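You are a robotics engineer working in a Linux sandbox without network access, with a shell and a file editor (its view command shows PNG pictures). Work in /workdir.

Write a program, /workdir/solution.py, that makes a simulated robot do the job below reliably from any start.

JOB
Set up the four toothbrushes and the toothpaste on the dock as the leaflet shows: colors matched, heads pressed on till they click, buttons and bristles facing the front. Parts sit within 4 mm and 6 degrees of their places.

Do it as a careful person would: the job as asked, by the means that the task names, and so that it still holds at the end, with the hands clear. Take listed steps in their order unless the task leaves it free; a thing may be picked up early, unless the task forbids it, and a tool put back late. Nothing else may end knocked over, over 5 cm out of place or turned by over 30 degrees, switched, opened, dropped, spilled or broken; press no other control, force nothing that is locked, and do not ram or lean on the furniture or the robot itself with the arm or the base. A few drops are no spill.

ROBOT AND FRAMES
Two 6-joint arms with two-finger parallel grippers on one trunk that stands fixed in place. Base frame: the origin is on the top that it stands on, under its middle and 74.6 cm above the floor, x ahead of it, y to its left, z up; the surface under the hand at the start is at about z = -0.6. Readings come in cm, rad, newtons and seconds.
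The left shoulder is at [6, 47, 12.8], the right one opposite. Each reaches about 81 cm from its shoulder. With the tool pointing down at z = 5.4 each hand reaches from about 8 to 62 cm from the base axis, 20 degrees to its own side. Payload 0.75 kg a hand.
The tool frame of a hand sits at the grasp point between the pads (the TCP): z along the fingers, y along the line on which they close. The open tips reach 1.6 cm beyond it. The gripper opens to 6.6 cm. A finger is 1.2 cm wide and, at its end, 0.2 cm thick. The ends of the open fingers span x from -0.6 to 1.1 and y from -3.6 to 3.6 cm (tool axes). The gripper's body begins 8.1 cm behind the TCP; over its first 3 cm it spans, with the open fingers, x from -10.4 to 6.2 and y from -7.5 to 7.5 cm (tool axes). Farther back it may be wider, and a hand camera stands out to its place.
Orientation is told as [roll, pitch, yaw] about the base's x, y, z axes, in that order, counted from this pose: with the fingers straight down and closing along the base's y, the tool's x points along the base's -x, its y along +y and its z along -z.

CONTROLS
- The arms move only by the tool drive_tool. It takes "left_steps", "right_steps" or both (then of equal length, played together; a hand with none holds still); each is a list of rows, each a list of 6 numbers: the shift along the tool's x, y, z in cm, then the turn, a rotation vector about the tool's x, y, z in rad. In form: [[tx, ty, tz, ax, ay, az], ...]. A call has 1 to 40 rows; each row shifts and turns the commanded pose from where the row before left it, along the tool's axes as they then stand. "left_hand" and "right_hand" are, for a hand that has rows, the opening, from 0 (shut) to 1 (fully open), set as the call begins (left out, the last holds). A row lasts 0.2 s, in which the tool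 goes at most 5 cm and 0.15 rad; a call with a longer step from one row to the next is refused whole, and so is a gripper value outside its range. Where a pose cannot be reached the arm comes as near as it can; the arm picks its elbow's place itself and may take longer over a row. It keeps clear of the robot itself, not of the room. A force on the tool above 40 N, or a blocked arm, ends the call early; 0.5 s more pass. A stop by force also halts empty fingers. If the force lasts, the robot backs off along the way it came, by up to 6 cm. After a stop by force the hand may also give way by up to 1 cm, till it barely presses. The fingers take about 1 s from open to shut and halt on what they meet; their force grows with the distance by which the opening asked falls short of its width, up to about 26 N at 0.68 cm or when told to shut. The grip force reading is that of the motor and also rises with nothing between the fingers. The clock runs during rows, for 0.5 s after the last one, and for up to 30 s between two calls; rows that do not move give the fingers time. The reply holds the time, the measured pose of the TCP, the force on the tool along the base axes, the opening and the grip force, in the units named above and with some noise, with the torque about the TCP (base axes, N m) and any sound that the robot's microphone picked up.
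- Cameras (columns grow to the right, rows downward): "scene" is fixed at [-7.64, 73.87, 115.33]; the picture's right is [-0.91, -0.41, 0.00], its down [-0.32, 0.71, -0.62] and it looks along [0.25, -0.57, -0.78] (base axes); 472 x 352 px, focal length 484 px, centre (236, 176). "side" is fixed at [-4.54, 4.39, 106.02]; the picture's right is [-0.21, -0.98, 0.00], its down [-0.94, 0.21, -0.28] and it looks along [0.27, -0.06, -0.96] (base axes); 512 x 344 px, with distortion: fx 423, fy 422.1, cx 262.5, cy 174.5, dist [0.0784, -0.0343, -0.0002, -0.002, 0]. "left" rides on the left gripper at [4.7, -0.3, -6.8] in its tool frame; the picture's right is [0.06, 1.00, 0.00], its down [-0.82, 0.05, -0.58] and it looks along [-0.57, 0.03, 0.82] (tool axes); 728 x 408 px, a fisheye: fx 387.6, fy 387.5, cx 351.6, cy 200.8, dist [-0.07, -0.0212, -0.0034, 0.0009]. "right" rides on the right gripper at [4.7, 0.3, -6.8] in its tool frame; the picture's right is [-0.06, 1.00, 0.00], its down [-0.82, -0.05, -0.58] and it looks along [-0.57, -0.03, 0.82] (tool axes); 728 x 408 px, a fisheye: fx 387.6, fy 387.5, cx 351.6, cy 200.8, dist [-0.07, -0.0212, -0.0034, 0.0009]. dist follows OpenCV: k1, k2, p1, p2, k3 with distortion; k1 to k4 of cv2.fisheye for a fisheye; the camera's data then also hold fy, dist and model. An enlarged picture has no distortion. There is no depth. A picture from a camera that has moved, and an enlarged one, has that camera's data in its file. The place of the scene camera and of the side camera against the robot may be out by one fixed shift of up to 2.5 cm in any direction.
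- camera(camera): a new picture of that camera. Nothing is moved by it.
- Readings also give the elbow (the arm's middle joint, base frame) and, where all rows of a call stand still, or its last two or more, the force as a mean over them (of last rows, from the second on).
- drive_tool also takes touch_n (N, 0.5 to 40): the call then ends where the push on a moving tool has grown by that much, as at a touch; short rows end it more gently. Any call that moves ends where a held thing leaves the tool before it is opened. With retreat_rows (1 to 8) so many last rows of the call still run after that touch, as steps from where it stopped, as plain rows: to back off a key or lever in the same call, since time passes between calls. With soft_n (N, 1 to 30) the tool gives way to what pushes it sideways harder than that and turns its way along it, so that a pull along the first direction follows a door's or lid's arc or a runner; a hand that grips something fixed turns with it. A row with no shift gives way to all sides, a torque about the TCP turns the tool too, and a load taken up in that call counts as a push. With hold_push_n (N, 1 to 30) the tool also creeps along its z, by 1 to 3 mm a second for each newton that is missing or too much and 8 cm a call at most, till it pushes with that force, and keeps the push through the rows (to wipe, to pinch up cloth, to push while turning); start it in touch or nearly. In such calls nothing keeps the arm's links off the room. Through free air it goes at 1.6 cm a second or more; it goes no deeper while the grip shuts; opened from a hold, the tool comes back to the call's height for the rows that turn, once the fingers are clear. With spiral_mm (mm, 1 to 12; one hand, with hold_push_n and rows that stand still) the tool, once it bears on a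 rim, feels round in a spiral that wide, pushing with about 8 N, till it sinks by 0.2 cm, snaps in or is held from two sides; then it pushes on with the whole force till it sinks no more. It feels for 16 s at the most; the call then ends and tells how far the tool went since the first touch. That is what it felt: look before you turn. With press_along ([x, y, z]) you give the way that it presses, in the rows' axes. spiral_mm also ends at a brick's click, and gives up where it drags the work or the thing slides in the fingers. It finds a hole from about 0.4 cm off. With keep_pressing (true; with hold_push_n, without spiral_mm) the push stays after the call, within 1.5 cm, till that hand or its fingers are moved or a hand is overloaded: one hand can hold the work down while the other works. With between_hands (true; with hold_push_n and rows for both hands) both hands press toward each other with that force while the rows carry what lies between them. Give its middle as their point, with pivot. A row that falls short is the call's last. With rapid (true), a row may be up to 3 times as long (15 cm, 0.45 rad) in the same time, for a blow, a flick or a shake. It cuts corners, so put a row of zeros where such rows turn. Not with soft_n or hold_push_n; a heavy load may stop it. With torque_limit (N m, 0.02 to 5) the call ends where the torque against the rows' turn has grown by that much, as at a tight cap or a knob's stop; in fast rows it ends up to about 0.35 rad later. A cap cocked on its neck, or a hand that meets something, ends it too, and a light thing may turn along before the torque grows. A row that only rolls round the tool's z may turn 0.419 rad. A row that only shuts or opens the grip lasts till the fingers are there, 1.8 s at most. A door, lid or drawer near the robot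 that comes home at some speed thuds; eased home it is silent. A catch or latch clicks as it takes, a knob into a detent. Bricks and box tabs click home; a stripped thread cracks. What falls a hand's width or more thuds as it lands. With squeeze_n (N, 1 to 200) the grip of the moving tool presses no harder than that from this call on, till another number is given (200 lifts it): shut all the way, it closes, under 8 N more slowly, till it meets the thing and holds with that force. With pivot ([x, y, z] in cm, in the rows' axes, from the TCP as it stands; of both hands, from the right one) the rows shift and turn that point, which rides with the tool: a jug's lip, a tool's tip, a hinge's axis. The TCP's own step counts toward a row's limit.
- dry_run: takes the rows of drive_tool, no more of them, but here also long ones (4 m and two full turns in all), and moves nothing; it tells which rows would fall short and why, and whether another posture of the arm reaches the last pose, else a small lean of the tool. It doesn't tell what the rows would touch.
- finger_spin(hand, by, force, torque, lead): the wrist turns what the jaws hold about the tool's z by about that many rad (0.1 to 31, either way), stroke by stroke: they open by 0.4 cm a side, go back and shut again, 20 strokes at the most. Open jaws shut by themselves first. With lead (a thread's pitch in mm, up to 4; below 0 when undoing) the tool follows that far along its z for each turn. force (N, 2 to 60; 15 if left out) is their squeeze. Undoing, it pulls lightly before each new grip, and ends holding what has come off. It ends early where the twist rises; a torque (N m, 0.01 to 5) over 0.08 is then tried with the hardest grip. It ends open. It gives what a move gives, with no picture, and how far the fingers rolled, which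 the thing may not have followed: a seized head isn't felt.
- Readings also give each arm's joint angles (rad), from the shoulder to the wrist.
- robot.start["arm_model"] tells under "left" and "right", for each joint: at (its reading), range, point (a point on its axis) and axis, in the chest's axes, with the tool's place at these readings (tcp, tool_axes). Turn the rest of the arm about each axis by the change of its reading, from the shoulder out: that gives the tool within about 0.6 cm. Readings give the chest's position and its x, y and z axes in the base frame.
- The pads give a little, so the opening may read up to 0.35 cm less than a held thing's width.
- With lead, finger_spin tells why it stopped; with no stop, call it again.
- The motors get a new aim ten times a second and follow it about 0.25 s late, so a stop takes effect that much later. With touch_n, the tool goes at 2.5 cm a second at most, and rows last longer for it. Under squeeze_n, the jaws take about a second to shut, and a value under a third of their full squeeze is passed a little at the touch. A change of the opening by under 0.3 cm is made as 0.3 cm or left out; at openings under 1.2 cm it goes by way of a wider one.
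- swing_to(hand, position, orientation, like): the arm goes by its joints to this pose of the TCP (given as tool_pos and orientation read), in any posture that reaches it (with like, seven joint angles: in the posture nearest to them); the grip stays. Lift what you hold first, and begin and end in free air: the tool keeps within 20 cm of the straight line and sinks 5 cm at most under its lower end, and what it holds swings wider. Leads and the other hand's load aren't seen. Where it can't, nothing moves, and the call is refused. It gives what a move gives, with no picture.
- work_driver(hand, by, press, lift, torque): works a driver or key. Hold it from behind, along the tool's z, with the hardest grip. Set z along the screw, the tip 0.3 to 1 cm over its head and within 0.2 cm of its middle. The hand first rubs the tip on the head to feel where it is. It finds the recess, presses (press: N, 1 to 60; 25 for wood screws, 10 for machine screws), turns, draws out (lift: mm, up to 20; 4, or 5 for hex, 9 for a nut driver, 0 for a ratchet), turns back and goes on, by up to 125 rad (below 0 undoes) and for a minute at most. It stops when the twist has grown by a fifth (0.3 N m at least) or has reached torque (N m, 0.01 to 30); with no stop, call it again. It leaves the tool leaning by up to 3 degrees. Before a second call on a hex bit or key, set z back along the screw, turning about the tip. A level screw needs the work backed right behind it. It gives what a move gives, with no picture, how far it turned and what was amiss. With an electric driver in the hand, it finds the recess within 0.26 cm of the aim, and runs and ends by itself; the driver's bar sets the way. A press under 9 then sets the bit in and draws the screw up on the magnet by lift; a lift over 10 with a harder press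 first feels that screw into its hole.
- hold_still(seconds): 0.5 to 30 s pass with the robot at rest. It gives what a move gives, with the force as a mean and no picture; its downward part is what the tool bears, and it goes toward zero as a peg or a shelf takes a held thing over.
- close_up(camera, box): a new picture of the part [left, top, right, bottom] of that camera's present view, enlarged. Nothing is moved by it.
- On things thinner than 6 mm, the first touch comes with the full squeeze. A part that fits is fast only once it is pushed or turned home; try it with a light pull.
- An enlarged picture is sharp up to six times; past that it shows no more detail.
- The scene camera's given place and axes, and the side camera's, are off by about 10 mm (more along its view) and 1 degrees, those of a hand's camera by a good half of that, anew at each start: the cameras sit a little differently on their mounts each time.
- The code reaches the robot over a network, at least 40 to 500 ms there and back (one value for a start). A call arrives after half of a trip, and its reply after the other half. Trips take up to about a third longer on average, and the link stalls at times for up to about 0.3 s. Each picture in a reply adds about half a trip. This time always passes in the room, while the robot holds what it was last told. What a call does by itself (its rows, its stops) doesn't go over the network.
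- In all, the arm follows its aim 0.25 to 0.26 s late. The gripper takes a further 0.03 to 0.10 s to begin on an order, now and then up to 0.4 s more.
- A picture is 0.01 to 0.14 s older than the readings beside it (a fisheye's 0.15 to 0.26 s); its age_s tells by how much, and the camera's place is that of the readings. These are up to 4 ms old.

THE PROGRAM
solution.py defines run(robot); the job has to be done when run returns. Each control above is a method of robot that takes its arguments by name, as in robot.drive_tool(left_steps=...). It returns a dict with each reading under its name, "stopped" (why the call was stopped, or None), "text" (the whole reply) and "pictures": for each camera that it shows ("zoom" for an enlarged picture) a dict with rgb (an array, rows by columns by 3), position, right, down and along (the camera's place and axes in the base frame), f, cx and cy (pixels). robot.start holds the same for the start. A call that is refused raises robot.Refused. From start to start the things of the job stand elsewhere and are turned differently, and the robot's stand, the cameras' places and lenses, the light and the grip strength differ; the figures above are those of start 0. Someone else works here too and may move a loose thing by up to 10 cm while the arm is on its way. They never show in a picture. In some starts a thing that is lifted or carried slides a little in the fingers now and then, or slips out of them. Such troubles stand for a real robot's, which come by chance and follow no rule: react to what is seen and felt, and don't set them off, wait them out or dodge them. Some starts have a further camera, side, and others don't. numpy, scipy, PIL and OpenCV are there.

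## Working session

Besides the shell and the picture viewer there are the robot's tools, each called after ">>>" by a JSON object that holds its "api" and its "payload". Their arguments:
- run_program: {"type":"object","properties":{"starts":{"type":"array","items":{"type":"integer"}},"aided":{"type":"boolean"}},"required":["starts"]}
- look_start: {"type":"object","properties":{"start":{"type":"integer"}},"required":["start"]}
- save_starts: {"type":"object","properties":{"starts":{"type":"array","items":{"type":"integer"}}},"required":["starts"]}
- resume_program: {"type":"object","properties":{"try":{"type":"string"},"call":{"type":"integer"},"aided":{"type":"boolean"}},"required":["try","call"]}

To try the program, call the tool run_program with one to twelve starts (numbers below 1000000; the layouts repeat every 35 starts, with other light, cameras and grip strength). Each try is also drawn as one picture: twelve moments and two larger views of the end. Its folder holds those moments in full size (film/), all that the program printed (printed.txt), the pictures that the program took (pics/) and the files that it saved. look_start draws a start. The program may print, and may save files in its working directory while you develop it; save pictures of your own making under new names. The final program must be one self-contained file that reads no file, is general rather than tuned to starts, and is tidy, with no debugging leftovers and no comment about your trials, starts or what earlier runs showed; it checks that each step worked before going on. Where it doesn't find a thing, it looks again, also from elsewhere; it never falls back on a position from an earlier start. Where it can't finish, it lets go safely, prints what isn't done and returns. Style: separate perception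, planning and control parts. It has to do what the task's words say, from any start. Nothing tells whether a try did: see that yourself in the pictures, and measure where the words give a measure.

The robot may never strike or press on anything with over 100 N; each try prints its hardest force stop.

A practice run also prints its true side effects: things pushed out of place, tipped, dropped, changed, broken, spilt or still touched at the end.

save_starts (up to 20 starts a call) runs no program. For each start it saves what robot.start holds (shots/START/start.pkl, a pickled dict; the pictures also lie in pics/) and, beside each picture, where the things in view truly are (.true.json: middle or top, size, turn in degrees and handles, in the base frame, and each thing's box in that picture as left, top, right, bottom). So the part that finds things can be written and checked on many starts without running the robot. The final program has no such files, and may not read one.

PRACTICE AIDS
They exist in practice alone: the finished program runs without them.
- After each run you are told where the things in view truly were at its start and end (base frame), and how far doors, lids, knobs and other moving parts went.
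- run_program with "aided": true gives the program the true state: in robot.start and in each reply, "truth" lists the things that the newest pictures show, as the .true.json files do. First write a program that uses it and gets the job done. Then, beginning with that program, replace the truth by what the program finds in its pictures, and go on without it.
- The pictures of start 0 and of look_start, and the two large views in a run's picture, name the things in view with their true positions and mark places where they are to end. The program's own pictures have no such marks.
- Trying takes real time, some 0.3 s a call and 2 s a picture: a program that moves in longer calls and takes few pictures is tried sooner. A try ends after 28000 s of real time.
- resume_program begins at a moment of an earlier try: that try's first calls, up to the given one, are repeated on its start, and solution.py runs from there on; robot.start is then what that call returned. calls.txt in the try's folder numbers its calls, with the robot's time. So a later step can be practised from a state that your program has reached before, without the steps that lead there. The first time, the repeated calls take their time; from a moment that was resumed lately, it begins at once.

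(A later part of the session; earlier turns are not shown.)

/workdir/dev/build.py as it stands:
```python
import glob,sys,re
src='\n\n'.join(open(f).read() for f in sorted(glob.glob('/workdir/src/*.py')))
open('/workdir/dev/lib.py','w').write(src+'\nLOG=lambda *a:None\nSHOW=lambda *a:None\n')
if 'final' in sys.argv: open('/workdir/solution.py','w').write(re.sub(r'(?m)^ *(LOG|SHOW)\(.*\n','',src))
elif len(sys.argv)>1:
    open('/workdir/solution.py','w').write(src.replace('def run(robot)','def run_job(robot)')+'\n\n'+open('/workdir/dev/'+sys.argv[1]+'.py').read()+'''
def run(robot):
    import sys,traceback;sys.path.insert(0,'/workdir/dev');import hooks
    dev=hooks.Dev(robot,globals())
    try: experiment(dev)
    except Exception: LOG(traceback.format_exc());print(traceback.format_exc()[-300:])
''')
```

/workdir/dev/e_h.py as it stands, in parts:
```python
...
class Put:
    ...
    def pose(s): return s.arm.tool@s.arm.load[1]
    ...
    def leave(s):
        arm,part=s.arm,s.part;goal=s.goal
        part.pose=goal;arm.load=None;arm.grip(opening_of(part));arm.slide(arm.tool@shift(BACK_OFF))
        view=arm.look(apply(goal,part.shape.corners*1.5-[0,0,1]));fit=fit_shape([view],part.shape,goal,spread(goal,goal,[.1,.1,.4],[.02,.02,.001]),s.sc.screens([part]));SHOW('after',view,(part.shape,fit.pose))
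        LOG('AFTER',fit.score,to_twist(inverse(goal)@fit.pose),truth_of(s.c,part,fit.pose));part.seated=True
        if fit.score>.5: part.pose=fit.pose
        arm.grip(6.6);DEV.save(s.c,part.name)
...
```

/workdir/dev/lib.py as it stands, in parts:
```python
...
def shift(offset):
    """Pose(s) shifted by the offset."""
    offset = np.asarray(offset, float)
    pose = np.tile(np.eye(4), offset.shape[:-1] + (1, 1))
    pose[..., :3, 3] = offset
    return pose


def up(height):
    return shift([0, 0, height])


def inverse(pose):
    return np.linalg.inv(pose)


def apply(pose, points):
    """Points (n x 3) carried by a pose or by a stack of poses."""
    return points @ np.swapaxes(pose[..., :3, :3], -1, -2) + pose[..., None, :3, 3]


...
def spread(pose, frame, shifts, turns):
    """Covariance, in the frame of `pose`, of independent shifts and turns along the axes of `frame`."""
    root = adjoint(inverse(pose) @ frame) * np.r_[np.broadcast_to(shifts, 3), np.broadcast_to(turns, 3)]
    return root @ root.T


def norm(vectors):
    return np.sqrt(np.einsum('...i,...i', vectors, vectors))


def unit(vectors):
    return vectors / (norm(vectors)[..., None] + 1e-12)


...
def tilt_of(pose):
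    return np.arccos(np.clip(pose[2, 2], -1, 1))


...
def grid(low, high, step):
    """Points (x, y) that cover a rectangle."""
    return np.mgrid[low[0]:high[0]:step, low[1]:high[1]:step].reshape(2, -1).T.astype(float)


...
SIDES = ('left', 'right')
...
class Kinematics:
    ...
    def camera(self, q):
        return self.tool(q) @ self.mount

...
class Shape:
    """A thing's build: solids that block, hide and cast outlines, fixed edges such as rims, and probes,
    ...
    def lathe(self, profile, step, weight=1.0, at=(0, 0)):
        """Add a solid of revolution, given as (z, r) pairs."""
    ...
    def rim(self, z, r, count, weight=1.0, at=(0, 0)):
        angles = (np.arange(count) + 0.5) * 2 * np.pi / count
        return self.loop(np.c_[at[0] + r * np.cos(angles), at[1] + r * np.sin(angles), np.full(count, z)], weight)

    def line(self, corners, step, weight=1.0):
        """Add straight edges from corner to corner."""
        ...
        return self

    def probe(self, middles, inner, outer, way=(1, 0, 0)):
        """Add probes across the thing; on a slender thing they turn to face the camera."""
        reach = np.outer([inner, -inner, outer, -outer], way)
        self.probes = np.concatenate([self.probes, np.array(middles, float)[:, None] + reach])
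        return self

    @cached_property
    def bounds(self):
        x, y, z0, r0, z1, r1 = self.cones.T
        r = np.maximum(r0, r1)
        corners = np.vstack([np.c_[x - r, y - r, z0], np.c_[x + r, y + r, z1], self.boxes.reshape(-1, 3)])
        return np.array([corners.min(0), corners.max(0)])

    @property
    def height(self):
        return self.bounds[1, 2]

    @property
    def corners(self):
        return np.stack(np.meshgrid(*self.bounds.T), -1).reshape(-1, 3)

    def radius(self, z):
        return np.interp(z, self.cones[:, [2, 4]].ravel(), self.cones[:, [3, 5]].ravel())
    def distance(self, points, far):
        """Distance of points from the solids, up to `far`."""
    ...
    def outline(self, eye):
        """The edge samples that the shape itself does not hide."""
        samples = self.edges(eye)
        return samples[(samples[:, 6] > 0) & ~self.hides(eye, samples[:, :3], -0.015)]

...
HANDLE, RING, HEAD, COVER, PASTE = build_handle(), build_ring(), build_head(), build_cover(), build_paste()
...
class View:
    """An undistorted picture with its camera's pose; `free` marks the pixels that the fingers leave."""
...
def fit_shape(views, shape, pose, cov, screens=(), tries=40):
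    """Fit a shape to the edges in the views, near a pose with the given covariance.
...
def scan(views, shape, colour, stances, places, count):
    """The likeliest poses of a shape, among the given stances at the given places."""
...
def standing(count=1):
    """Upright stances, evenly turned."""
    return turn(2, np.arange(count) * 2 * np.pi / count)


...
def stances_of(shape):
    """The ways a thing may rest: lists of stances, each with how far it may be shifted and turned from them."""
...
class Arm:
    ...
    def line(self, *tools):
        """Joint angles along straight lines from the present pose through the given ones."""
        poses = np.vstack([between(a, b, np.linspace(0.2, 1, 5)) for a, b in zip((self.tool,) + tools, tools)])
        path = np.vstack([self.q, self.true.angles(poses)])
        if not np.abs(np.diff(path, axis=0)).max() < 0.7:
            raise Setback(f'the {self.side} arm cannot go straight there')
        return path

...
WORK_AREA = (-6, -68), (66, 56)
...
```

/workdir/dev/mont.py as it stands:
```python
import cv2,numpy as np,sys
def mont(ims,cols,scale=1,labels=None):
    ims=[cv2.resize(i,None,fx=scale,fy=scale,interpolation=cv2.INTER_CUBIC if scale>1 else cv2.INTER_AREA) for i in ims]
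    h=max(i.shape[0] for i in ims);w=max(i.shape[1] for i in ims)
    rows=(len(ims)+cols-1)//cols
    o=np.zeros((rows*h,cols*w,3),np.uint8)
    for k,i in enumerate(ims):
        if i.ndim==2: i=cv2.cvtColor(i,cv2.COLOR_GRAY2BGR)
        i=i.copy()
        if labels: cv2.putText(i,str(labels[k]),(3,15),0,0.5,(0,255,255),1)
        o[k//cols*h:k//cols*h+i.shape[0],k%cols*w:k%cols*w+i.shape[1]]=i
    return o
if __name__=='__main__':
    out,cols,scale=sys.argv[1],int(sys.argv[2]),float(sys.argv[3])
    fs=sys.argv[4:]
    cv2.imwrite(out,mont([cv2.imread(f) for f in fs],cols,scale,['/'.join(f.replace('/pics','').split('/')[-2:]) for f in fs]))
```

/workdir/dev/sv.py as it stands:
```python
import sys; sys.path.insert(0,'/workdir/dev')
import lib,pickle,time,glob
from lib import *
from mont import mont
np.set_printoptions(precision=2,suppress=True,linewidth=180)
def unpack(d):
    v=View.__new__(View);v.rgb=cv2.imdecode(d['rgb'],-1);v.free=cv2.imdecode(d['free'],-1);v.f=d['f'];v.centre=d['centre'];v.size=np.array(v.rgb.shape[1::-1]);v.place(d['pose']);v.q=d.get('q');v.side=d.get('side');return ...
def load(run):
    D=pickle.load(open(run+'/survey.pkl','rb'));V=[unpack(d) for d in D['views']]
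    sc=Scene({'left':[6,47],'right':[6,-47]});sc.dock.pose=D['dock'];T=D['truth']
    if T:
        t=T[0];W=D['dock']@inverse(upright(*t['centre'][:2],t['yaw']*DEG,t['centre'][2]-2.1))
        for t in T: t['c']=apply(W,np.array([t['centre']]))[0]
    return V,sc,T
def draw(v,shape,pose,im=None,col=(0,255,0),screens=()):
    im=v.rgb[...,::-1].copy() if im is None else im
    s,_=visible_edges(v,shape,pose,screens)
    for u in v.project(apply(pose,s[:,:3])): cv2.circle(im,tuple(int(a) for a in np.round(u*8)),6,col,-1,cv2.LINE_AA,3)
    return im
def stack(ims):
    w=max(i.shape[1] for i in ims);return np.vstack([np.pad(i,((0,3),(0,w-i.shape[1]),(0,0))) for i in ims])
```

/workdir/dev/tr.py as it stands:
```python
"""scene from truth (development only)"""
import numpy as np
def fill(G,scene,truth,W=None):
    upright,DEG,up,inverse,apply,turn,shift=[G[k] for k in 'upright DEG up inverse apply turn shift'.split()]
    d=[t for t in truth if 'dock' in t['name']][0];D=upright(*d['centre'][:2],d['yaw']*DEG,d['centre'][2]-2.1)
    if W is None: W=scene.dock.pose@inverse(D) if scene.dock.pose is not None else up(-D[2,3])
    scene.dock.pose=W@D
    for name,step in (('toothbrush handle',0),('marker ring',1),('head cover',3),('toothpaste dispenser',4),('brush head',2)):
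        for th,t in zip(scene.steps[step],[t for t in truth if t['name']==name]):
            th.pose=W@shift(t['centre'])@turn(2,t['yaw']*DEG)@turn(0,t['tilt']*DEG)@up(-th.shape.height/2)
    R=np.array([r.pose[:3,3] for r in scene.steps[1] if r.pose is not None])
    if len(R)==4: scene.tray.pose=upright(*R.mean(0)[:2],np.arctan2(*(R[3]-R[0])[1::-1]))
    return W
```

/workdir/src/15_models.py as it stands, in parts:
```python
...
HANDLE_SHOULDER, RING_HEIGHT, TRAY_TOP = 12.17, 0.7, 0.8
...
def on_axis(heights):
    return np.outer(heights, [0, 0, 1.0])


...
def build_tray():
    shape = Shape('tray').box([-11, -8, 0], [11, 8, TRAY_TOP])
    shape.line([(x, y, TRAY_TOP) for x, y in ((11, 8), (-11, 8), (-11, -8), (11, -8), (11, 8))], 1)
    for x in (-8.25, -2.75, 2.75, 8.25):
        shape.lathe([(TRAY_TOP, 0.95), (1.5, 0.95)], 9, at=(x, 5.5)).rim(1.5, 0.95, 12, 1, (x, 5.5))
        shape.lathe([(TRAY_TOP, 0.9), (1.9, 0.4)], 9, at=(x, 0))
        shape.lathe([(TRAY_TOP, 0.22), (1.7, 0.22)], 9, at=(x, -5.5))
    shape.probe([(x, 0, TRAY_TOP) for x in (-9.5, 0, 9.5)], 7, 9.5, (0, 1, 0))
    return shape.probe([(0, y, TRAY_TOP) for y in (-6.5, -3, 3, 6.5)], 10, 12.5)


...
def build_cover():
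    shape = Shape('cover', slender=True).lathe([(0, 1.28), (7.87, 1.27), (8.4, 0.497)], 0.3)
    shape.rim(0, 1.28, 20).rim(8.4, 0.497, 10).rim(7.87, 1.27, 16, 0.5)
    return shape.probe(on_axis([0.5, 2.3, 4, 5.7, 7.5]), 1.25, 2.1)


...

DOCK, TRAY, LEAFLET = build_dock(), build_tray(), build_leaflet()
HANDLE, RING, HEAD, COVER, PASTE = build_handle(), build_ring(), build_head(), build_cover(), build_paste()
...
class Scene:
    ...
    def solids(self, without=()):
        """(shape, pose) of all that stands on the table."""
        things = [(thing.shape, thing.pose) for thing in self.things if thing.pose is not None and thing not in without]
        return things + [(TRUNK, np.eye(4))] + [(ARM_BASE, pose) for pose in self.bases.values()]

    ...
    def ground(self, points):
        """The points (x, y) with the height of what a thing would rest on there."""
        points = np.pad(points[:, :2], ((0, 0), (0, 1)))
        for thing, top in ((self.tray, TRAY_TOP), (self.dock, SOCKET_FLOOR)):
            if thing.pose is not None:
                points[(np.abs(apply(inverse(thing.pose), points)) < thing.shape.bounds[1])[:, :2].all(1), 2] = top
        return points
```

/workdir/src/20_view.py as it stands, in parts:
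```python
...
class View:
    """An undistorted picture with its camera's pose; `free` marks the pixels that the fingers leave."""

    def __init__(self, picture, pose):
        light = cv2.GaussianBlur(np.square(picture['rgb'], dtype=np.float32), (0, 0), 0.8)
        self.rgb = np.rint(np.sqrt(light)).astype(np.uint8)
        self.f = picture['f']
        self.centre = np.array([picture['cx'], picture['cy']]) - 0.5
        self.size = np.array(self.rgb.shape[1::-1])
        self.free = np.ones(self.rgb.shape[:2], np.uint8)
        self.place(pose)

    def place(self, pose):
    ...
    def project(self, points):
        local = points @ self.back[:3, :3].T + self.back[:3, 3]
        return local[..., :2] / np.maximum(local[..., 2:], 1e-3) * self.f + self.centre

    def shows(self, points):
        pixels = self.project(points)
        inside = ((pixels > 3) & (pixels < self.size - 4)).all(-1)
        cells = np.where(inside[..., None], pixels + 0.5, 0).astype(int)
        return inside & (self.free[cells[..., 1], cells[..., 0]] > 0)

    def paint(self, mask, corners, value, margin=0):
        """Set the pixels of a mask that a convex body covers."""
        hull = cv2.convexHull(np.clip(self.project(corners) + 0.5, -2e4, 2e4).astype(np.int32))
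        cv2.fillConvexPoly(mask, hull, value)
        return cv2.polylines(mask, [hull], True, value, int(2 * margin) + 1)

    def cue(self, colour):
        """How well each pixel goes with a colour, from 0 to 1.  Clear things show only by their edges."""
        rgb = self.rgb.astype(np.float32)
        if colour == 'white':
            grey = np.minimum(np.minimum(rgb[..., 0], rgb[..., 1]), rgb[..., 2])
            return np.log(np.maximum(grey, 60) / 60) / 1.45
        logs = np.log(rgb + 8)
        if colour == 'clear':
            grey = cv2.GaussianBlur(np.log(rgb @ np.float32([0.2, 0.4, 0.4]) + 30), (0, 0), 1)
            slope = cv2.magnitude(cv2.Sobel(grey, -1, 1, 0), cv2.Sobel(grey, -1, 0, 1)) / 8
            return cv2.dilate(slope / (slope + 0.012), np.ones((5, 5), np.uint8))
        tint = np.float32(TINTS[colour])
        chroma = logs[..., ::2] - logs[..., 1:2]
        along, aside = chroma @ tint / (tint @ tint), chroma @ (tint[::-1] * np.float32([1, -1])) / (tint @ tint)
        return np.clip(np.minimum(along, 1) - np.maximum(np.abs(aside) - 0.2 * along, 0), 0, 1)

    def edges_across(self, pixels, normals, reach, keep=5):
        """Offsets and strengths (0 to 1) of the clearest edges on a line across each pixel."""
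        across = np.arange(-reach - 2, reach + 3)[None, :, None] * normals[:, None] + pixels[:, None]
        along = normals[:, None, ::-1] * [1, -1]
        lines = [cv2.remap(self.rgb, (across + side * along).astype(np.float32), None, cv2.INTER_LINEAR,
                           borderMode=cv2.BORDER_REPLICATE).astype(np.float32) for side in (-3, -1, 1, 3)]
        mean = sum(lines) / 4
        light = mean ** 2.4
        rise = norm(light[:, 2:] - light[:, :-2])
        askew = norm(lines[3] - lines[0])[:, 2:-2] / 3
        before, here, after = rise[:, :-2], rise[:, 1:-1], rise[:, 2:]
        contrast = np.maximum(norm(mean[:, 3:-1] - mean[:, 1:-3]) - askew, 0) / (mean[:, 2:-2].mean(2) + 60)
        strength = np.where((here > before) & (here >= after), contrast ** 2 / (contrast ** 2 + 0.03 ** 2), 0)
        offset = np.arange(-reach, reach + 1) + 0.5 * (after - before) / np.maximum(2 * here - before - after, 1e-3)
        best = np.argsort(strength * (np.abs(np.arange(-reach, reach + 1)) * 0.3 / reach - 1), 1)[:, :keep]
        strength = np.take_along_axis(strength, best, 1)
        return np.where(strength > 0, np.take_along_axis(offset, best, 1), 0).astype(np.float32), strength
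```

View /workdir/view/a.png

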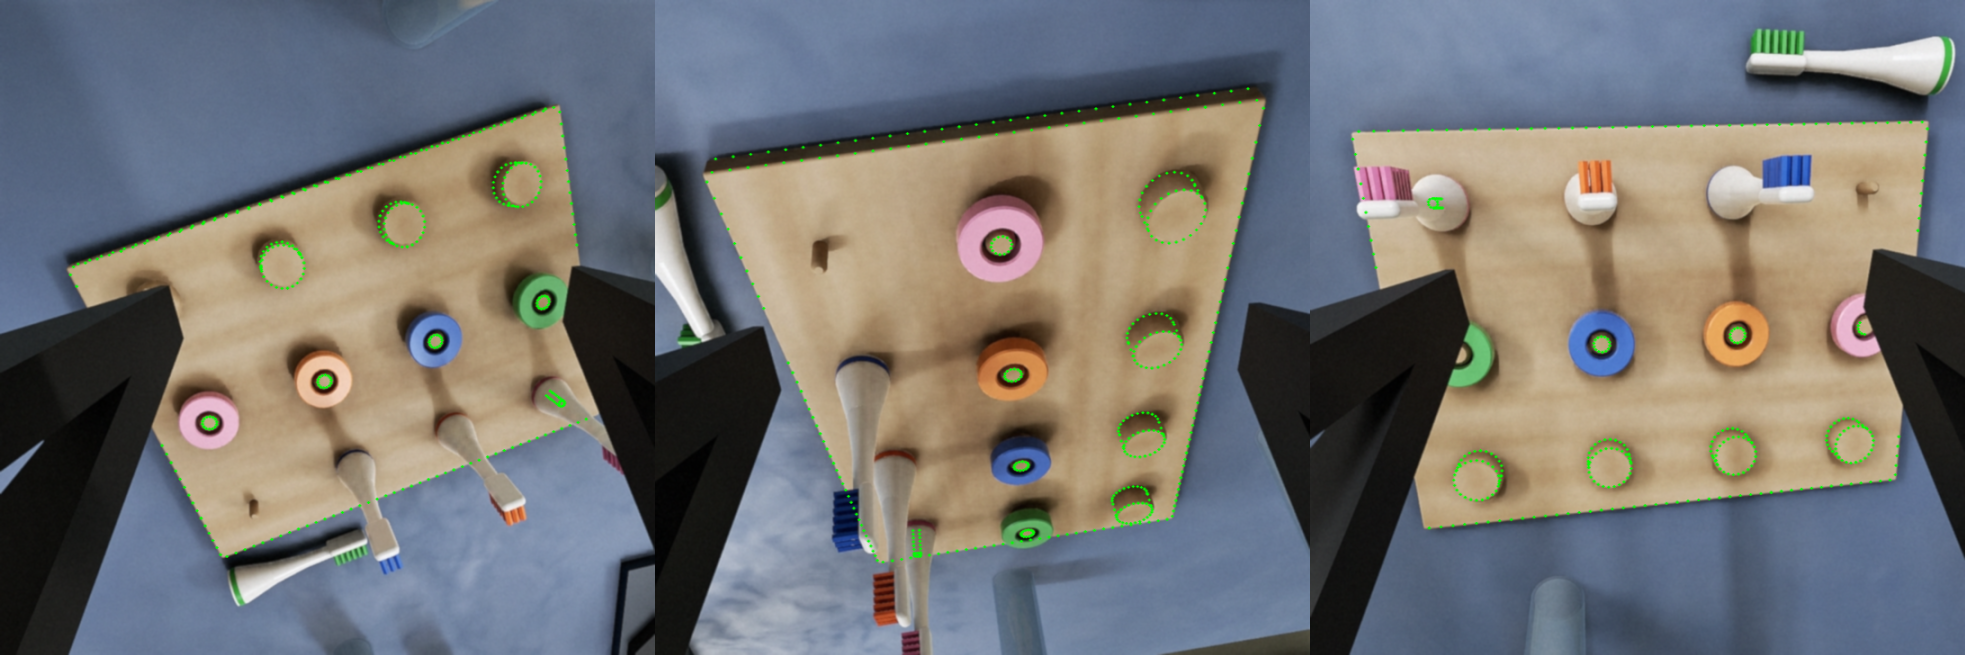

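```bash
cd /workdir && python3 - <<'E'
import re
def sub(f,a,b):
    s=open(f).read();assert a in s,(f,a);open(f,'w').write(s.replace(a,b))
sub('src/15_models.py','''    shape.line([(x, y, TRAY_TOP) for x, y in ((11, 8), (-11, 8), (-11, -8), (11, -8), (11, 8))], 1)
''','''    for z, weight in ((TRAY_TOP, 1), (0.05, 0.4)):
        shape.line([(x, y, z) for x, y in ((11, 8), (-11, 8), (-11, -8), (11, -8), (11, 8))], 1, weight)
''')
sub('src/15_models.py','''        shape.lathe([(TRAY_TOP, 0.95), (1.5, 0.95)], 9, at=(x, 5.5)).rim(1.5, 0.95, 12, 1, (x, 5.5))
        shape.lathe([(TRAY_TOP, 0.9), (1.9, 0.4)], 9, at=(x, 0))
        shape.lathe([(TRAY_TOP, 0.22), (1.7, 0.22)], 9, at=(x, -5.5))
''','''        shape.lathe([(TRAY_TOP, 0.9), (1.8, 0.9)], 9, at=(x, 5.48)).rim(1.8, 0.9, 12, 1, (x, 5.48))
        shape.lathe([(TRAY_TOP, 0.7), (1.4, 0.7), (1.45, 0.32), (2, 0.32)], 9, at=(x, 0))
        shape.lathe([(TRAY_TOP, 0.18), (2.2, 0.18)], 9, at=(x, -5.5))
''')
sub('src/15_models.py','''DOCK, TRAY, LEAFLET = build''','''def build_fingertips():
    """The open fingers' edges that their camera sees, in the tool's frame."""
    edge = np.array([[1.592, 4.259, -1.282], [0.767, 3.521, 1.718], [0.767, 3.342, 1.718], [-0.137, 3.281, 1.551],
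                     [-1.265, 3.608, -1.449]])
    return Shape('fingertips').line(edge, 0.1).line(edge * [1, -1, 1], 0.1)


FINGERTIPS = build_fingertips()
DOCK, TRAY, LEAFLET = build''')
sub('src/20_view.py','''    """An undistorted picture with its camera's pose; `free` marks the pixels that the fingers leave."""

    def __init__(self, picture, pose):
''','''    """An undistorted picture with its camera's pose and the colour that white has in that camera.

    `free` marks the pixels that the fingers leave."""

    def __init__(self, picture, pose, white):
        self.white = white
''')
sub('src/20_view.py','''        rgb = self.rgb.astype(np.float32)
        if colour == 'white':
            grey = np.minimum(np.minimum(rgb[..., 0], rgb[..., 1]), rgb[..., 2])
            return np.log(np.maximum(grey, 60) / 60) / 1.45
        logs = np.log(rgb + 8)
''','''        rgb = self.rgb * np.float32(self.white.mean() / self.white)
        logs = np.log(rgb + 8)
        if colour == 'white':
            grey = np.minimum(np.minimum(logs[..., 0], logs[..., 1]), logs[..., 2])
            return np.clip(0.5 * grey - 1.8 - np.abs(logs[..., 2] - logs[..., 0]), 0, 1)
        if colour == 'bright':
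            return np.clip(1.7 * (logs[..., 2] - 4), 0, 9)
''')
E
python3 dev/build.py; cd dev; cat >> sv.py <<'E'
import tr
def loadfull(no):
    run='/workdir/runs/019_start%d'%no;V,sc,T=load(run);tr.fill(vars(lib),sc,T);sc.leaflet.pose,sc.tray.pose=pickle.load(open(run+'/fix.pkl','rb'))
    for s in SIDES:
        c=[]
        for v in V[:20]:
            if v.side==s: p=apply(sc.dock.pose,DOCK.probes[:,:2].reshape(-1,3));u=v.project(p[v.shows(p)]).astype(int);c+=list(v.rgb[u[:,1],u[:,0]])
        for v in V:
            if v.side==s: v.white=np.median(c,0)
    return V,sc,T
E
cat > t3.py <<'E'
from sv import *
def cov(kind):
    s=build_cover();s.probes=s.probes[:0]
    if kind=='edge': return s.probe(on_axis([.5,2.3,4,5.7,7.5]),1.25,2.1),'clear'
    if kind=='bar': return s.probe(on_axis([.5,2.3,4,5.7,7.5]),.9,1.65),'bright'
    if kind=='bar2': return s.probe(on_axis([.3,1.5,2.7,3.9,5.1,6.3,7.5]),.95,1.6),'bright'
ranks={};ims=[]
for no in (5,6,7,8,12,20):
    V,sc,T=loadfull(no);P=sc.ground(grid(*WORK_AREA,.4))
    for sh,p in sc.solids(sc.steps[2]+sc.steps[3]+[sc.tray]): P=P[sh.distance(apply(inverse(p),P+[0,0,.5]),2)>.3]
    for v in V[20:]:
        for sh,p in sc.solids(sc.steps[2]+sc.steps[3]+[sc.tray]):
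            if sh in (DOCK,LEAFLET,HANDLE,PASTE) and (apply(v.back@p,sh.corners)[:,2]>0).any(): v.paint(v.free,apply(p,sh.corners if sh is not LEAFLET else sh.corners*[1,.01,1]),0)
        for kind in ('edge','bar','bar2','head'):
            tt=[t['c'] for t in T if t['name']==('brush head' if kind=='head' else 'head cover') and (kind=='head' or not t['tilt']) and v.shows(t['c']+np.array([[0,0,3],[0,0,-3]] if not t['tilt'] else [[2,2,0],[-2,-2,0],[2,-2,0],[-2,2,0]])).all() and norm(t['c']-v.eye)<50]
            if not tt: continue
            t0=time.time()
            if kind=='head':
                C=[p@up(3.8) for st,_,_ in stances_of(HEAD) for p in (scan([v],HEAD,'white',st,P,8)+[np.eye(4)]*8)[:8]]
            else: C=[p@up(4.2) for p in scan([v],*cov(kind),standing(),P,8)]
            for c in tt:
                r=min([i%8 for i,p in enumerate(C) if norm(p[:3,3]-c)<1.5]+[9]);ranks.setdefault(kind,[]).append(r)
                if r==9 and kind in sys.argv:
                    im=v.rgb[...,::-1].copy()
                    for p in C:
                        if norm(v.project(p[:3,3])-v.project(c))<60: draw(v,HEAD if kind=='head' else COVER,p@up(-4),im)
                    ims.append(cv2.getRectSubPix(im,(200,200),tuple(v.project(c))))
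print(time.time()-t0)
for k,r in ranks.items(): print(k,np.bincount(r))
cv2.imwrite('../view/a.png',mont(ims[:32],8))
E
python3 t3.py head bar2
```

```text
0.020575761795043945
edge [13  6  5  6  3  3  3  3  0 14]
bar [ 7  2  6  2  1  1  2  1  0 34]
bar2 [ 7  2  1  2  2  1  0  2  0 39]
head [15  5  4  4  2  0  1  0  0  2]
```

View /workdir/view/a.png

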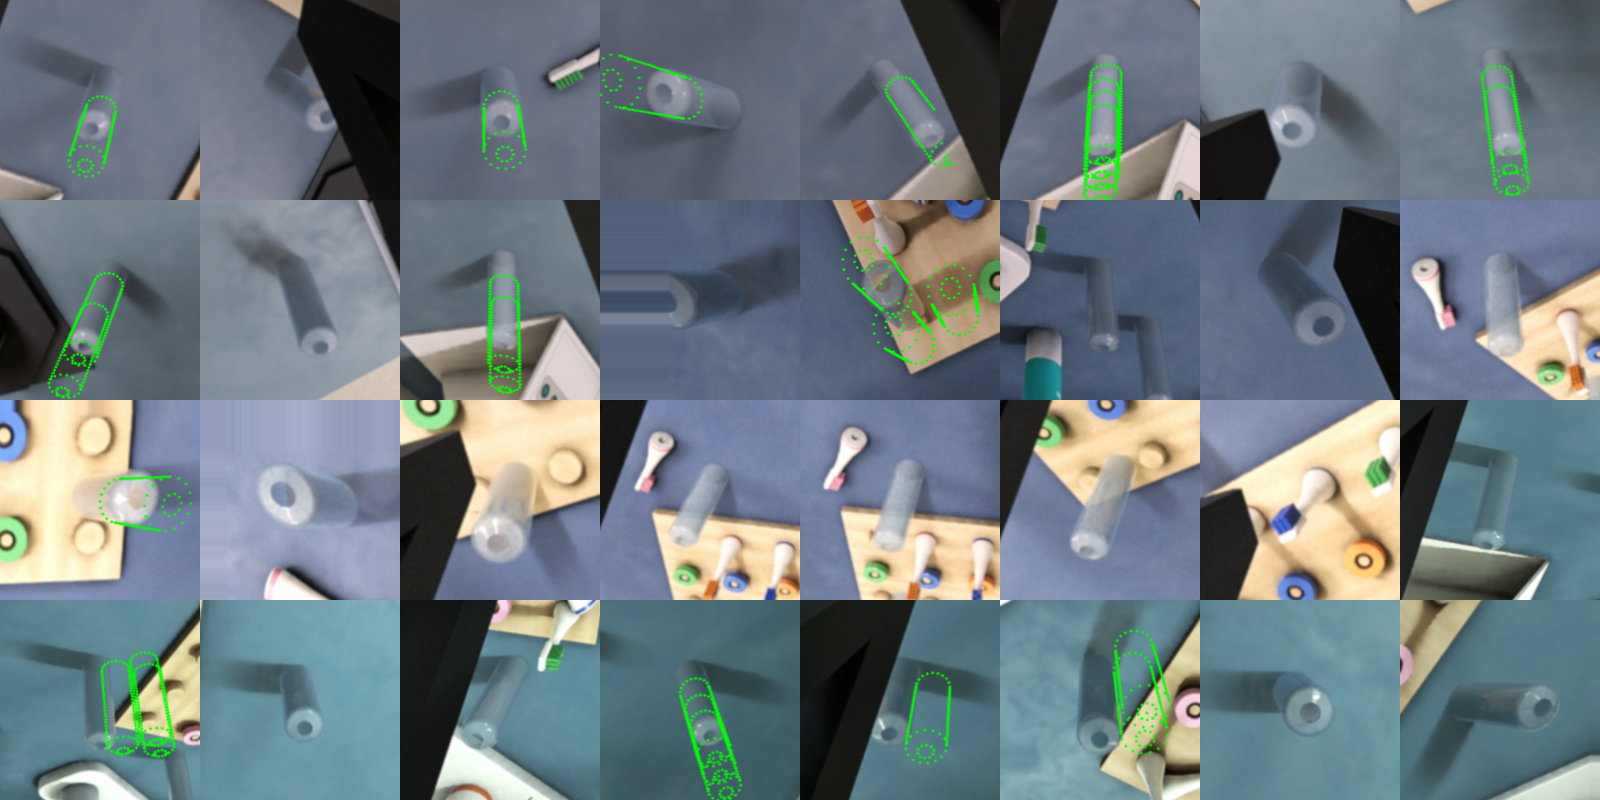

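```bash
cd /workdir/dev && cat > t3.py <<'E'
from sv import *
def cov(kind):
    s=build_cover();s.probes=s.probes[:0]
    s.probe(on_axis([.5,2.3,4,5.7]),1.27,1.9)
    for a in np.arange(4)*np.pi/4: s.probe(on_axis([7.87]),1.27,1.9,(np.cos(a),np.sin(a),0))
    for a in np.arange(2)*np.pi/2: s.probe(on_axis([8.4]),.5,1.9,(np.cos(a),np.sin(a),0))
    return s,kind
old=View.cue
def cue(s,c):
    if c in('clear','white'): return old(s,c)
    grey=cv2.GaussianBlur(np.log(s.rgb@np.float32([.4,.3,.3])+30),(0,0),.7)
    slope=cv2.magnitude(cv2.Sobel(grey,-1,1,0),cv2.Sobel(grey,-1,0,1))/8
    if c=='a': return cv2.dilate(slope/(slope+.012),np.ones((3,3),np.uint8))
    ridge=np.maximum(slope-cv2.blur(slope,(9,9)),0)
    if c=='b': return .3*cv2.dilate(ridge/(ridge+.003),np.ones((3,3),np.uint8))
    if c=='c': return .3*cv2.dilate(ridge**2/(ridge**2+.003**2),np.ones((3,3),np.uint8))
View.cue=cue
ranks={};ims=[];S=[]
for no in (5,6,7,8,12,20):
    V,sc,T=loadfull(no);P=sc.ground(grid(*WORK_AREA,.3))
    for sh,p in sc.solids(sc.steps[2]+sc.steps[3]+[sc.tray]): P=P[sh.distance(apply(inverse(p),P+[0,0,.5]),2)>.3]
    for v in V[20:]:
        for sh,p in sc.solids(sc.steps[2]+sc.steps[3]+[sc.tray]):
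            if sh in (DOCK,LEAFLET,HANDLE,PASTE) and (apply(v.back@p,sh.corners)[:,2]>0).any(): v.paint(v.free,apply(p,sh.corners if sh is not LEAFLET else sh.corners*[1,.01,1]),0)
        for kind in ('clear','a','b','c'):
            tt=[t['c'] for t in T if t['name']=='head cover' and not t['tilt'] and v.shows(t['c']+np.array([[0,0,3],[0,0,-3]])).all() and norm(t['c']-v.eye)<50]
            if not tt: continue
            C=scan([v],*cov(kind),standing(),P,16)
            for c in tt: ranks.setdefault(kind,[]).append(min([i for i,p in enumerate(C) if norm((p@up(4.2))[:3,3]-c)<1]+[16]))
            if kind=='c':
                t0=time.time();F=sorted([fit_shape([v],COVER,p,spread(p,p,[.4,.4,.1],.002),tries=12) for p in C],key=lambda f:-f.score*(f.shown>.6));dt=time.time()-t0
                for c in tt:
                    r=min([i for i,f in enumerate(F) if norm((f.pose@up(4.2))[:3,3]-c)<1]+[16]);ranks.setdefault('fit',[]).append(r)
                    if r==16: ims.append(cv2.getRectSubPix(v.rgb[...,::-1].copy(),(200,200),tuple(v.project(c))))
                S+=[(f.score,min(norm((f.pose@up(4.2))[:3,3]-t['c']) for t in T if t['name']=='head cover')) for f in F if f.shown>.6]
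for k,r in ranks.items(): print(k,np.bincount(r))
S=np.array(S);print(dt,np.sort(S[S[:,1]<1,0]),np.sort(S[S[:,1]>3,0])[-20:])
cv2.imwrite('../view/a.png',mont(ims[:32],8))
E
python3 t3.py
```

```text
clear [16  7  3  3  1  2  0  2  1  3  0  0  2  1  0  0 15]
a [21  8  2  4  1  3  0  0  0  2  0  0  0  1  0  0 14]
b [15  3  6  4  2  1  0  2  1  1  0  1  0  0  0  0 20]
c [18  5  8  1  2  1  0  1  2  2  0  0  0  1  1  0 14]
fit [29  8  7  1  1  1  0  0  0  0  0  0  0  0  0  0  9]
0.11000370979309082 [0.3  0.33 0.33 0.35 0.36 0.36 0.37 0.4  0.41 0.44 0.45 0.45 0.45 0.45 0.46 0.47 0.48 0.49 0.5  0.5  0.51 0.52 0.53 0.53 0.53 0.54 0.54 0.54 0.55 0.57 0.58 0.58 0.59 0.6  0.6
 0.61 0.61 0.61 0.61 0.62 0.63 0.64 0.64 0.64 0.64 0.66 0.66 0.67 0.68 0.68 0.69 0.7  0.7  0.7  0.71 0.71 0.71 0.71 0.72 0.73 0.77 0.78 0.78 0.78 0.8  0.82 0.83 0.91 0.95 0.95] [0.48 0.48 0.48 0.49 0.49 0.49 0.5  0.51 0.53 0.53 0.53 0.53 0.58 0.59 0.59 0.59 0.59 0.63 0.63 0.72]
```

```bash
cd /workdir/dev && python3 - <<'E'
s=open('t3.py').read()
a=s.index('def cov(');b=s.index('ranks={}')
s=s[:a]+'''def cov(kind):
    s=build_cover();R=[]
    for z in np.linspace(.4,7.4,6): R.append([(1.27,0,z),(-1.27,0,z),(1.27,0,z+.3),(-1.27,0,z+.3)])
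    for z,r,n in ((7.87,1.27,5),(8.4,.5,2),(0,1.27,3)):
        for a in (np.arange(n)+.5)*np.pi/n:
            c,d=np.cos(a),np.sin(a);R.append([(r*c,r*d,z),(-r*c,-r*d,z),(r*c-.3*d,r*d+.3*c,z),(-r*c-.3*d,-r*d+.3*c,z)])
    s.probes=np.array(R);return s,kind
old=View.cue
def cue(s,c):
    if c in('clear','white'): return old(s,c)
    k,b,_=c
    L=cv2.GaussianBlur(np.log(s.rgb+np.float32(30)),(0,0),1)
    x,y=cv2.Sobel(L,-1,1,0)/8,cv2.Sobel(L,-1,0,1)/8
    E=np.dstack([(x*x-y*y).sum(2),2*(x*y).sum(2)]);E=cv2.GaussianBlur(E,(0,0),b);E=E/(norm(E)[...,None]+3*k*k)
    global MODE;MODE=c[2]
    return E[...,0]+1j*E[...,1]
View.cue=cue
def pc(view, cue, shape, stance, places):
    rotation = (view.back @ stance)[:3, :3].astype(np.float32)
    origins = apply(view.back, places + stance[:3, 3]).T.astype(np.float32)
    x, y, z = shape.probes.astype(np.float32).T[..., None]
    across = unit(np.cross(origins.T, rotation[:, 2]));deep=np.cross(rotation[:,2],across).T;across=across.T
    right, down, depth = (origins[i] + x * across[i] + y * deep[i] + z * rotation[i, 2] for i in range(3))
    scale = np.float32(view.f) / np.maximum(depth, 1)
    pix=(right+1j*down)*scale
    column = np.clip(pix[:2].real + float(view.centre[0] + 0.5), 0, cue.shape[1] - 1).astype(np.int32)
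    row = np.clip(pix[:2].imag + float(view.centre[1] + 0.5), 0, cue.shape[0] - 1).astype(np.int32)
    values = cue.take(row * cue.shape[1] + column);seen=(values!=-1).all(0);way=pix[2:]-pix[:2]+1e-6
    c=-(values*way.conj()/way).real
    c=c.mean(0) if MODE==0 else c.min(0) if MODE==1 else (np.maximum(c,0)**3).mean(0)
    return (c*seen).mean(0),seen.mean(0)
lib.probe_contrast=pc
KINDS=[(.003,1,0),(.003,1,1),(.003,1,2),(.0015,1,0),(.0015,1,1),(.003,2,0),(.006,1,0)]
'''+s[b:].replace("('clear','a','b','c')","KINDS").replace("kind=='c'","kind==KINDS[0]")
open('t3.py','w').write(s)
E
python3 t3.py
```

```text
(0.003, 1, 0) [41  8  2  1  2  1  0  0  0  1]
fit [30 17  3  0  3  0  0  0  0  0  0  0  1  1  0  0  1]
(0.003, 1, 1) [35 11  6  1  2  0  0  0  0  0  0  1]
(0.003, 1, 2) [39 10  2  1  1  1  0  1  0  0  0  0  0  0  0  0  1]
(0.0015, 1, 0) [40  9  2  1  2  0  0  0  0  0  0  0  1  0  1]
(0.0015, 1, 1) [35 11  6  1  0  0  1  0  0  1  0  0  0  0  0  1]
(0.003, 2, 0) [37 11  4  2  1  0  0  1]
(0.006, 1, 0) [38 11  3  0  1  2  0  0  0  0  1]
0.08167052268981934 [0.25 0.35 0.38 0.39 0.44 0.45 0.45 0.45 0.46 0.47 0.49 0.5  0.5  0.52 0.52 0.52 0.52 0.53 0.53 0.54 0.54 0.54 0.54 0.55 0.56 0.57 0.57 0.58 0.58 0.58 0.59 0.6  0.6  0.6  0.61
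 0.61 0.62 0.63 0.63 0.64 0.64 0.64 0.64 0.64 0.66 0.67 0.67 0.67 0.69 0.69 0.7  0.7  0.71 0.71 0.71 0.71 0.72 0.72 0.73 0.74 0.77 0.77 0.78 0.8  0.8  0.82 0.83 0.83 0.91 0.92
 0.95] [0.49 0.49 0.49 0.5  0.51 0.52 0.52 0.53 0.53 0.55 0.57 0.58 0.58 0.58 0.59 0.59 0.59 0.62 0.62 0.72]
```

```bash
cd /workdir && python3 - <<'E'
def sub(f,a,b):
    s=open(f).read();assert a in s,(f,a);open(f,'w').write(s.replace(a,b))
f='src/20_view.py'
s=open(f).read();a=s.index("        if colour == 'bright'");b=s.index("        tint = np.float32")
open(f,'w').write(s[:a]+s[b:])
sub(f,"  Clear things show only by their edges.","")
sub(f,'''    def edges_across(''','''    @cached_property
    def grain(self):
        """Each pixel's edge as a complex number: its strength (0 to 1), at twice the angle at which it runs."""
        logs = cv2.GaussianBlur(np.log(self.rgb + np.float32(30)), (0, 0), 1)
        x, y = cv2.Sobel(logs, -1, 1, 0), cv2.Sobel(logs, -1, 0, 1)
        field = cv2.GaussianBlur(np.dstack([(y * y - x * x).sum(2), -2 * (x * y).sum(2)]), (0, 0), 1.4)
        return (field[..., 0] + 1j * field[..., 1]) / (norm(field) + 0.002)

    def edges_across(''')
open('src/36_outline.py','w').write('''def outline_match(view, grain, samples, stance, places):
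    """How well the picture's edges run along the outline of a round part, in one stance at each of the places.

    `samples` are points and tangents of the outline as seen from the part's front."""
    axis = (view.back @ stance)[:3, 2].astype(np.float32)
    origins = apply(view.back, places + stance[:3, 3]).astype(np.float32)
    across = unit(np.cross(origins, axis))
    frames = np.stack([across, np.cross(axis, across), np.broadcast_to(axis, across.shape), origins]).transpose(2, 0, 1)
    x, y, z = np.c_[samples[:, :3], np.ones(len(samples))].astype(np.float32) @ frames
    dx, dy, dz = samples[:, 3:6].astype(np.float32) @ frames[:, :3]
    x, y = x / np.maximum(z, 1), y / np.maximum(z, 1)
    dx, dy = dx - x * dz, dy - y * dz
    edges = grain.take(view.cells(x, y))
    return ((edges.real * (dx * dx - dy * dy) + edges.imag * 2 * dx * dy) / (dx * dx + dy * dy + 1e-9)).mean(0)


def peaks(scores, stances, places, count):
    """The poses of the highest scores (by stance and place) that lie apart."""
    best, poses = scores.max(0), []
    while len(poses) < count and best.max(initial=0) > 0.1:
        place = np.argmax(best)
        poses.append((best[place], shift(places[place]) @ stances[np.argmax(scores[:, place])]))
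        best[norm(places - places[place]) < 1.6] = 0
    return poses


def scan_outlines(view, grain, shape, stances, places, count):
    """The likeliest poses of a round part, among the given stances at the given places."""
    samples = shape.outline(np.array([0, -20, 35] if tilt_of(stances[0]) < 1 else [0, -35, shape.height / 2]))
    samples = samples[np.linspace(0, len(samples) - 1, 36).astype(int)]
    local = apply(view.back, places + (stances[0] @ up(shape.height / 2))[:3, 3])
    busy = cv2.blur(np.abs(grain), (45, 45))
    busy[[0, -1]] = busy[:, [0, -1]] = 0
    places = places[(busy.take(view.cells(*local.T[:2] / np.maximum(local[:, 2], 1))) > 0.25) & (norm(local) < 55)]
    scores = np.array([outline_match(view, grain, samples, stance, places) for stance in stances])
    return peaks(scores, stances, places, count)
''')
sub(f,'''    def shows(self''','''    def cells(self, x, y):
        """Flat indices of the pixels nearest to the directions (x, y, 1) in the camera's frame."""
        width, height = self.size.tolist()
        column = np.clip(x * self.f + float(self.centre[0] + 0.5), 0, width - 1).astype(np.int32)
        return np.clip(y * self.f + float(self.centre[1] + 0.5), 0, height - 1).astype(np.int32) * width + column

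    def shows(self''')
E
python3 dev/build.py; cd dev; cat > t3.py <<'E'
from sv import *
ranks={};ims=[];tm={};SC={}
for no in (5,6,7,8,12,20):
    V,sc,T=loadfull(no);P=sc.ground(grid(*WORK_AREA,.33))
    for sh,p in sc.solids(sc.parts+[sc.tray]): P=P[sh.distance(apply(inverse(p),P+[0,0,.5]),2)>.3]
    for v in V[20:]:
        for sh,p in sc.solids(sc.parts+[sc.tray]):
            if sh in (DOCK,LEAFLET) and (apply(v.back@p,sh.corners)[:,2]>0).any(): v.paint(v.free,apply(p,sh.corners if sh is not LEAFLET else sh.corners*[1,.01,1]),0)
        g=v.grain*v.free;g[[0,-1]]=g[:,[0,-1]]=0
        for name,sh in (('brush head',HEAD),('head cover',COVER),('marker ring',RING),('toothbrush handle',HANDLE),('toothpaste dispenser',PASTE)):
          for ly in (0,1):
            tt=[t['c'] for t in T if t['name']==name and (t['tilt']>20)==ly and v.shows(t['c']+np.array([[0,0,.4*sh.height],[0,0,-.4*sh.height]] if not ly else [[2,2,0],[-2,-2,0],[2,-2,0],[-2,2,0]])).all() and norm(t['c']-v.eye)<50]
            if not tt: continue
            t0=time.time();C=scan_outlines(v,g,sh,stances_of(sh)[ly][0],P,10);k=name,ly;tm.setdefault(k,[]).append(time.time()-t0)
            for c in tt:
                r=min([i for i,(s,p) in enumerate(C) if norm((p@up(sh.height/2))[:3,3]-c)<1.3]+[10]);ranks.setdefault(k,[]).append(r)
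                if r==10: ims.append(cv2.getRectSubPix(v.rgb[...,::-1].copy(),(200,200),tuple(v.project(c))))
                else: SC.setdefault(k,[]).append(C[r][0])
for k,r in ranks.items(): print(k,np.bincount(r),'%.2fs'%np.mean(tm[k]),np.percentile(SC[k],[0,10,25,50,90]))
cv2.imwrite('../view/a.png',mont(ims[:32],8))
E
OMP_NUM_THREADS=1 python3 t3.py
```

```text
('head cover', 0) [36 12  3  3  0  1  1] 0.02s [0.47 0.61 0.72 0.79 0.88]
('head cover', 1) [1 1] 0.49s [0.71 0.71 0.72 0.72 0.73]
('marker ring', 0) [26 19 12  9  1  1  0  0  1  1  7] 0.03s [0.53 0.73 0.9  0.95 0.98]
('brush head', 1) [14  5  3  0  0  0  0  0  0  0  1] 0.63s [0.77 0.8  0.81 0.83 0.9 ]
('toothbrush handle', 0) [31 20  5  1  0  0  1  1] 0.02s [0.44 0.7  0.75 0.8  0.88]
('toothpaste dispenser', 0) [10] 0.02s [0.66 0.7  0.83 0.87 0.92]
('brush head', 0) [6 2 1 0 0 0 0 0 0 0 1] 0.02s [0.63 0.76 0.83 0.89 0.95]
```

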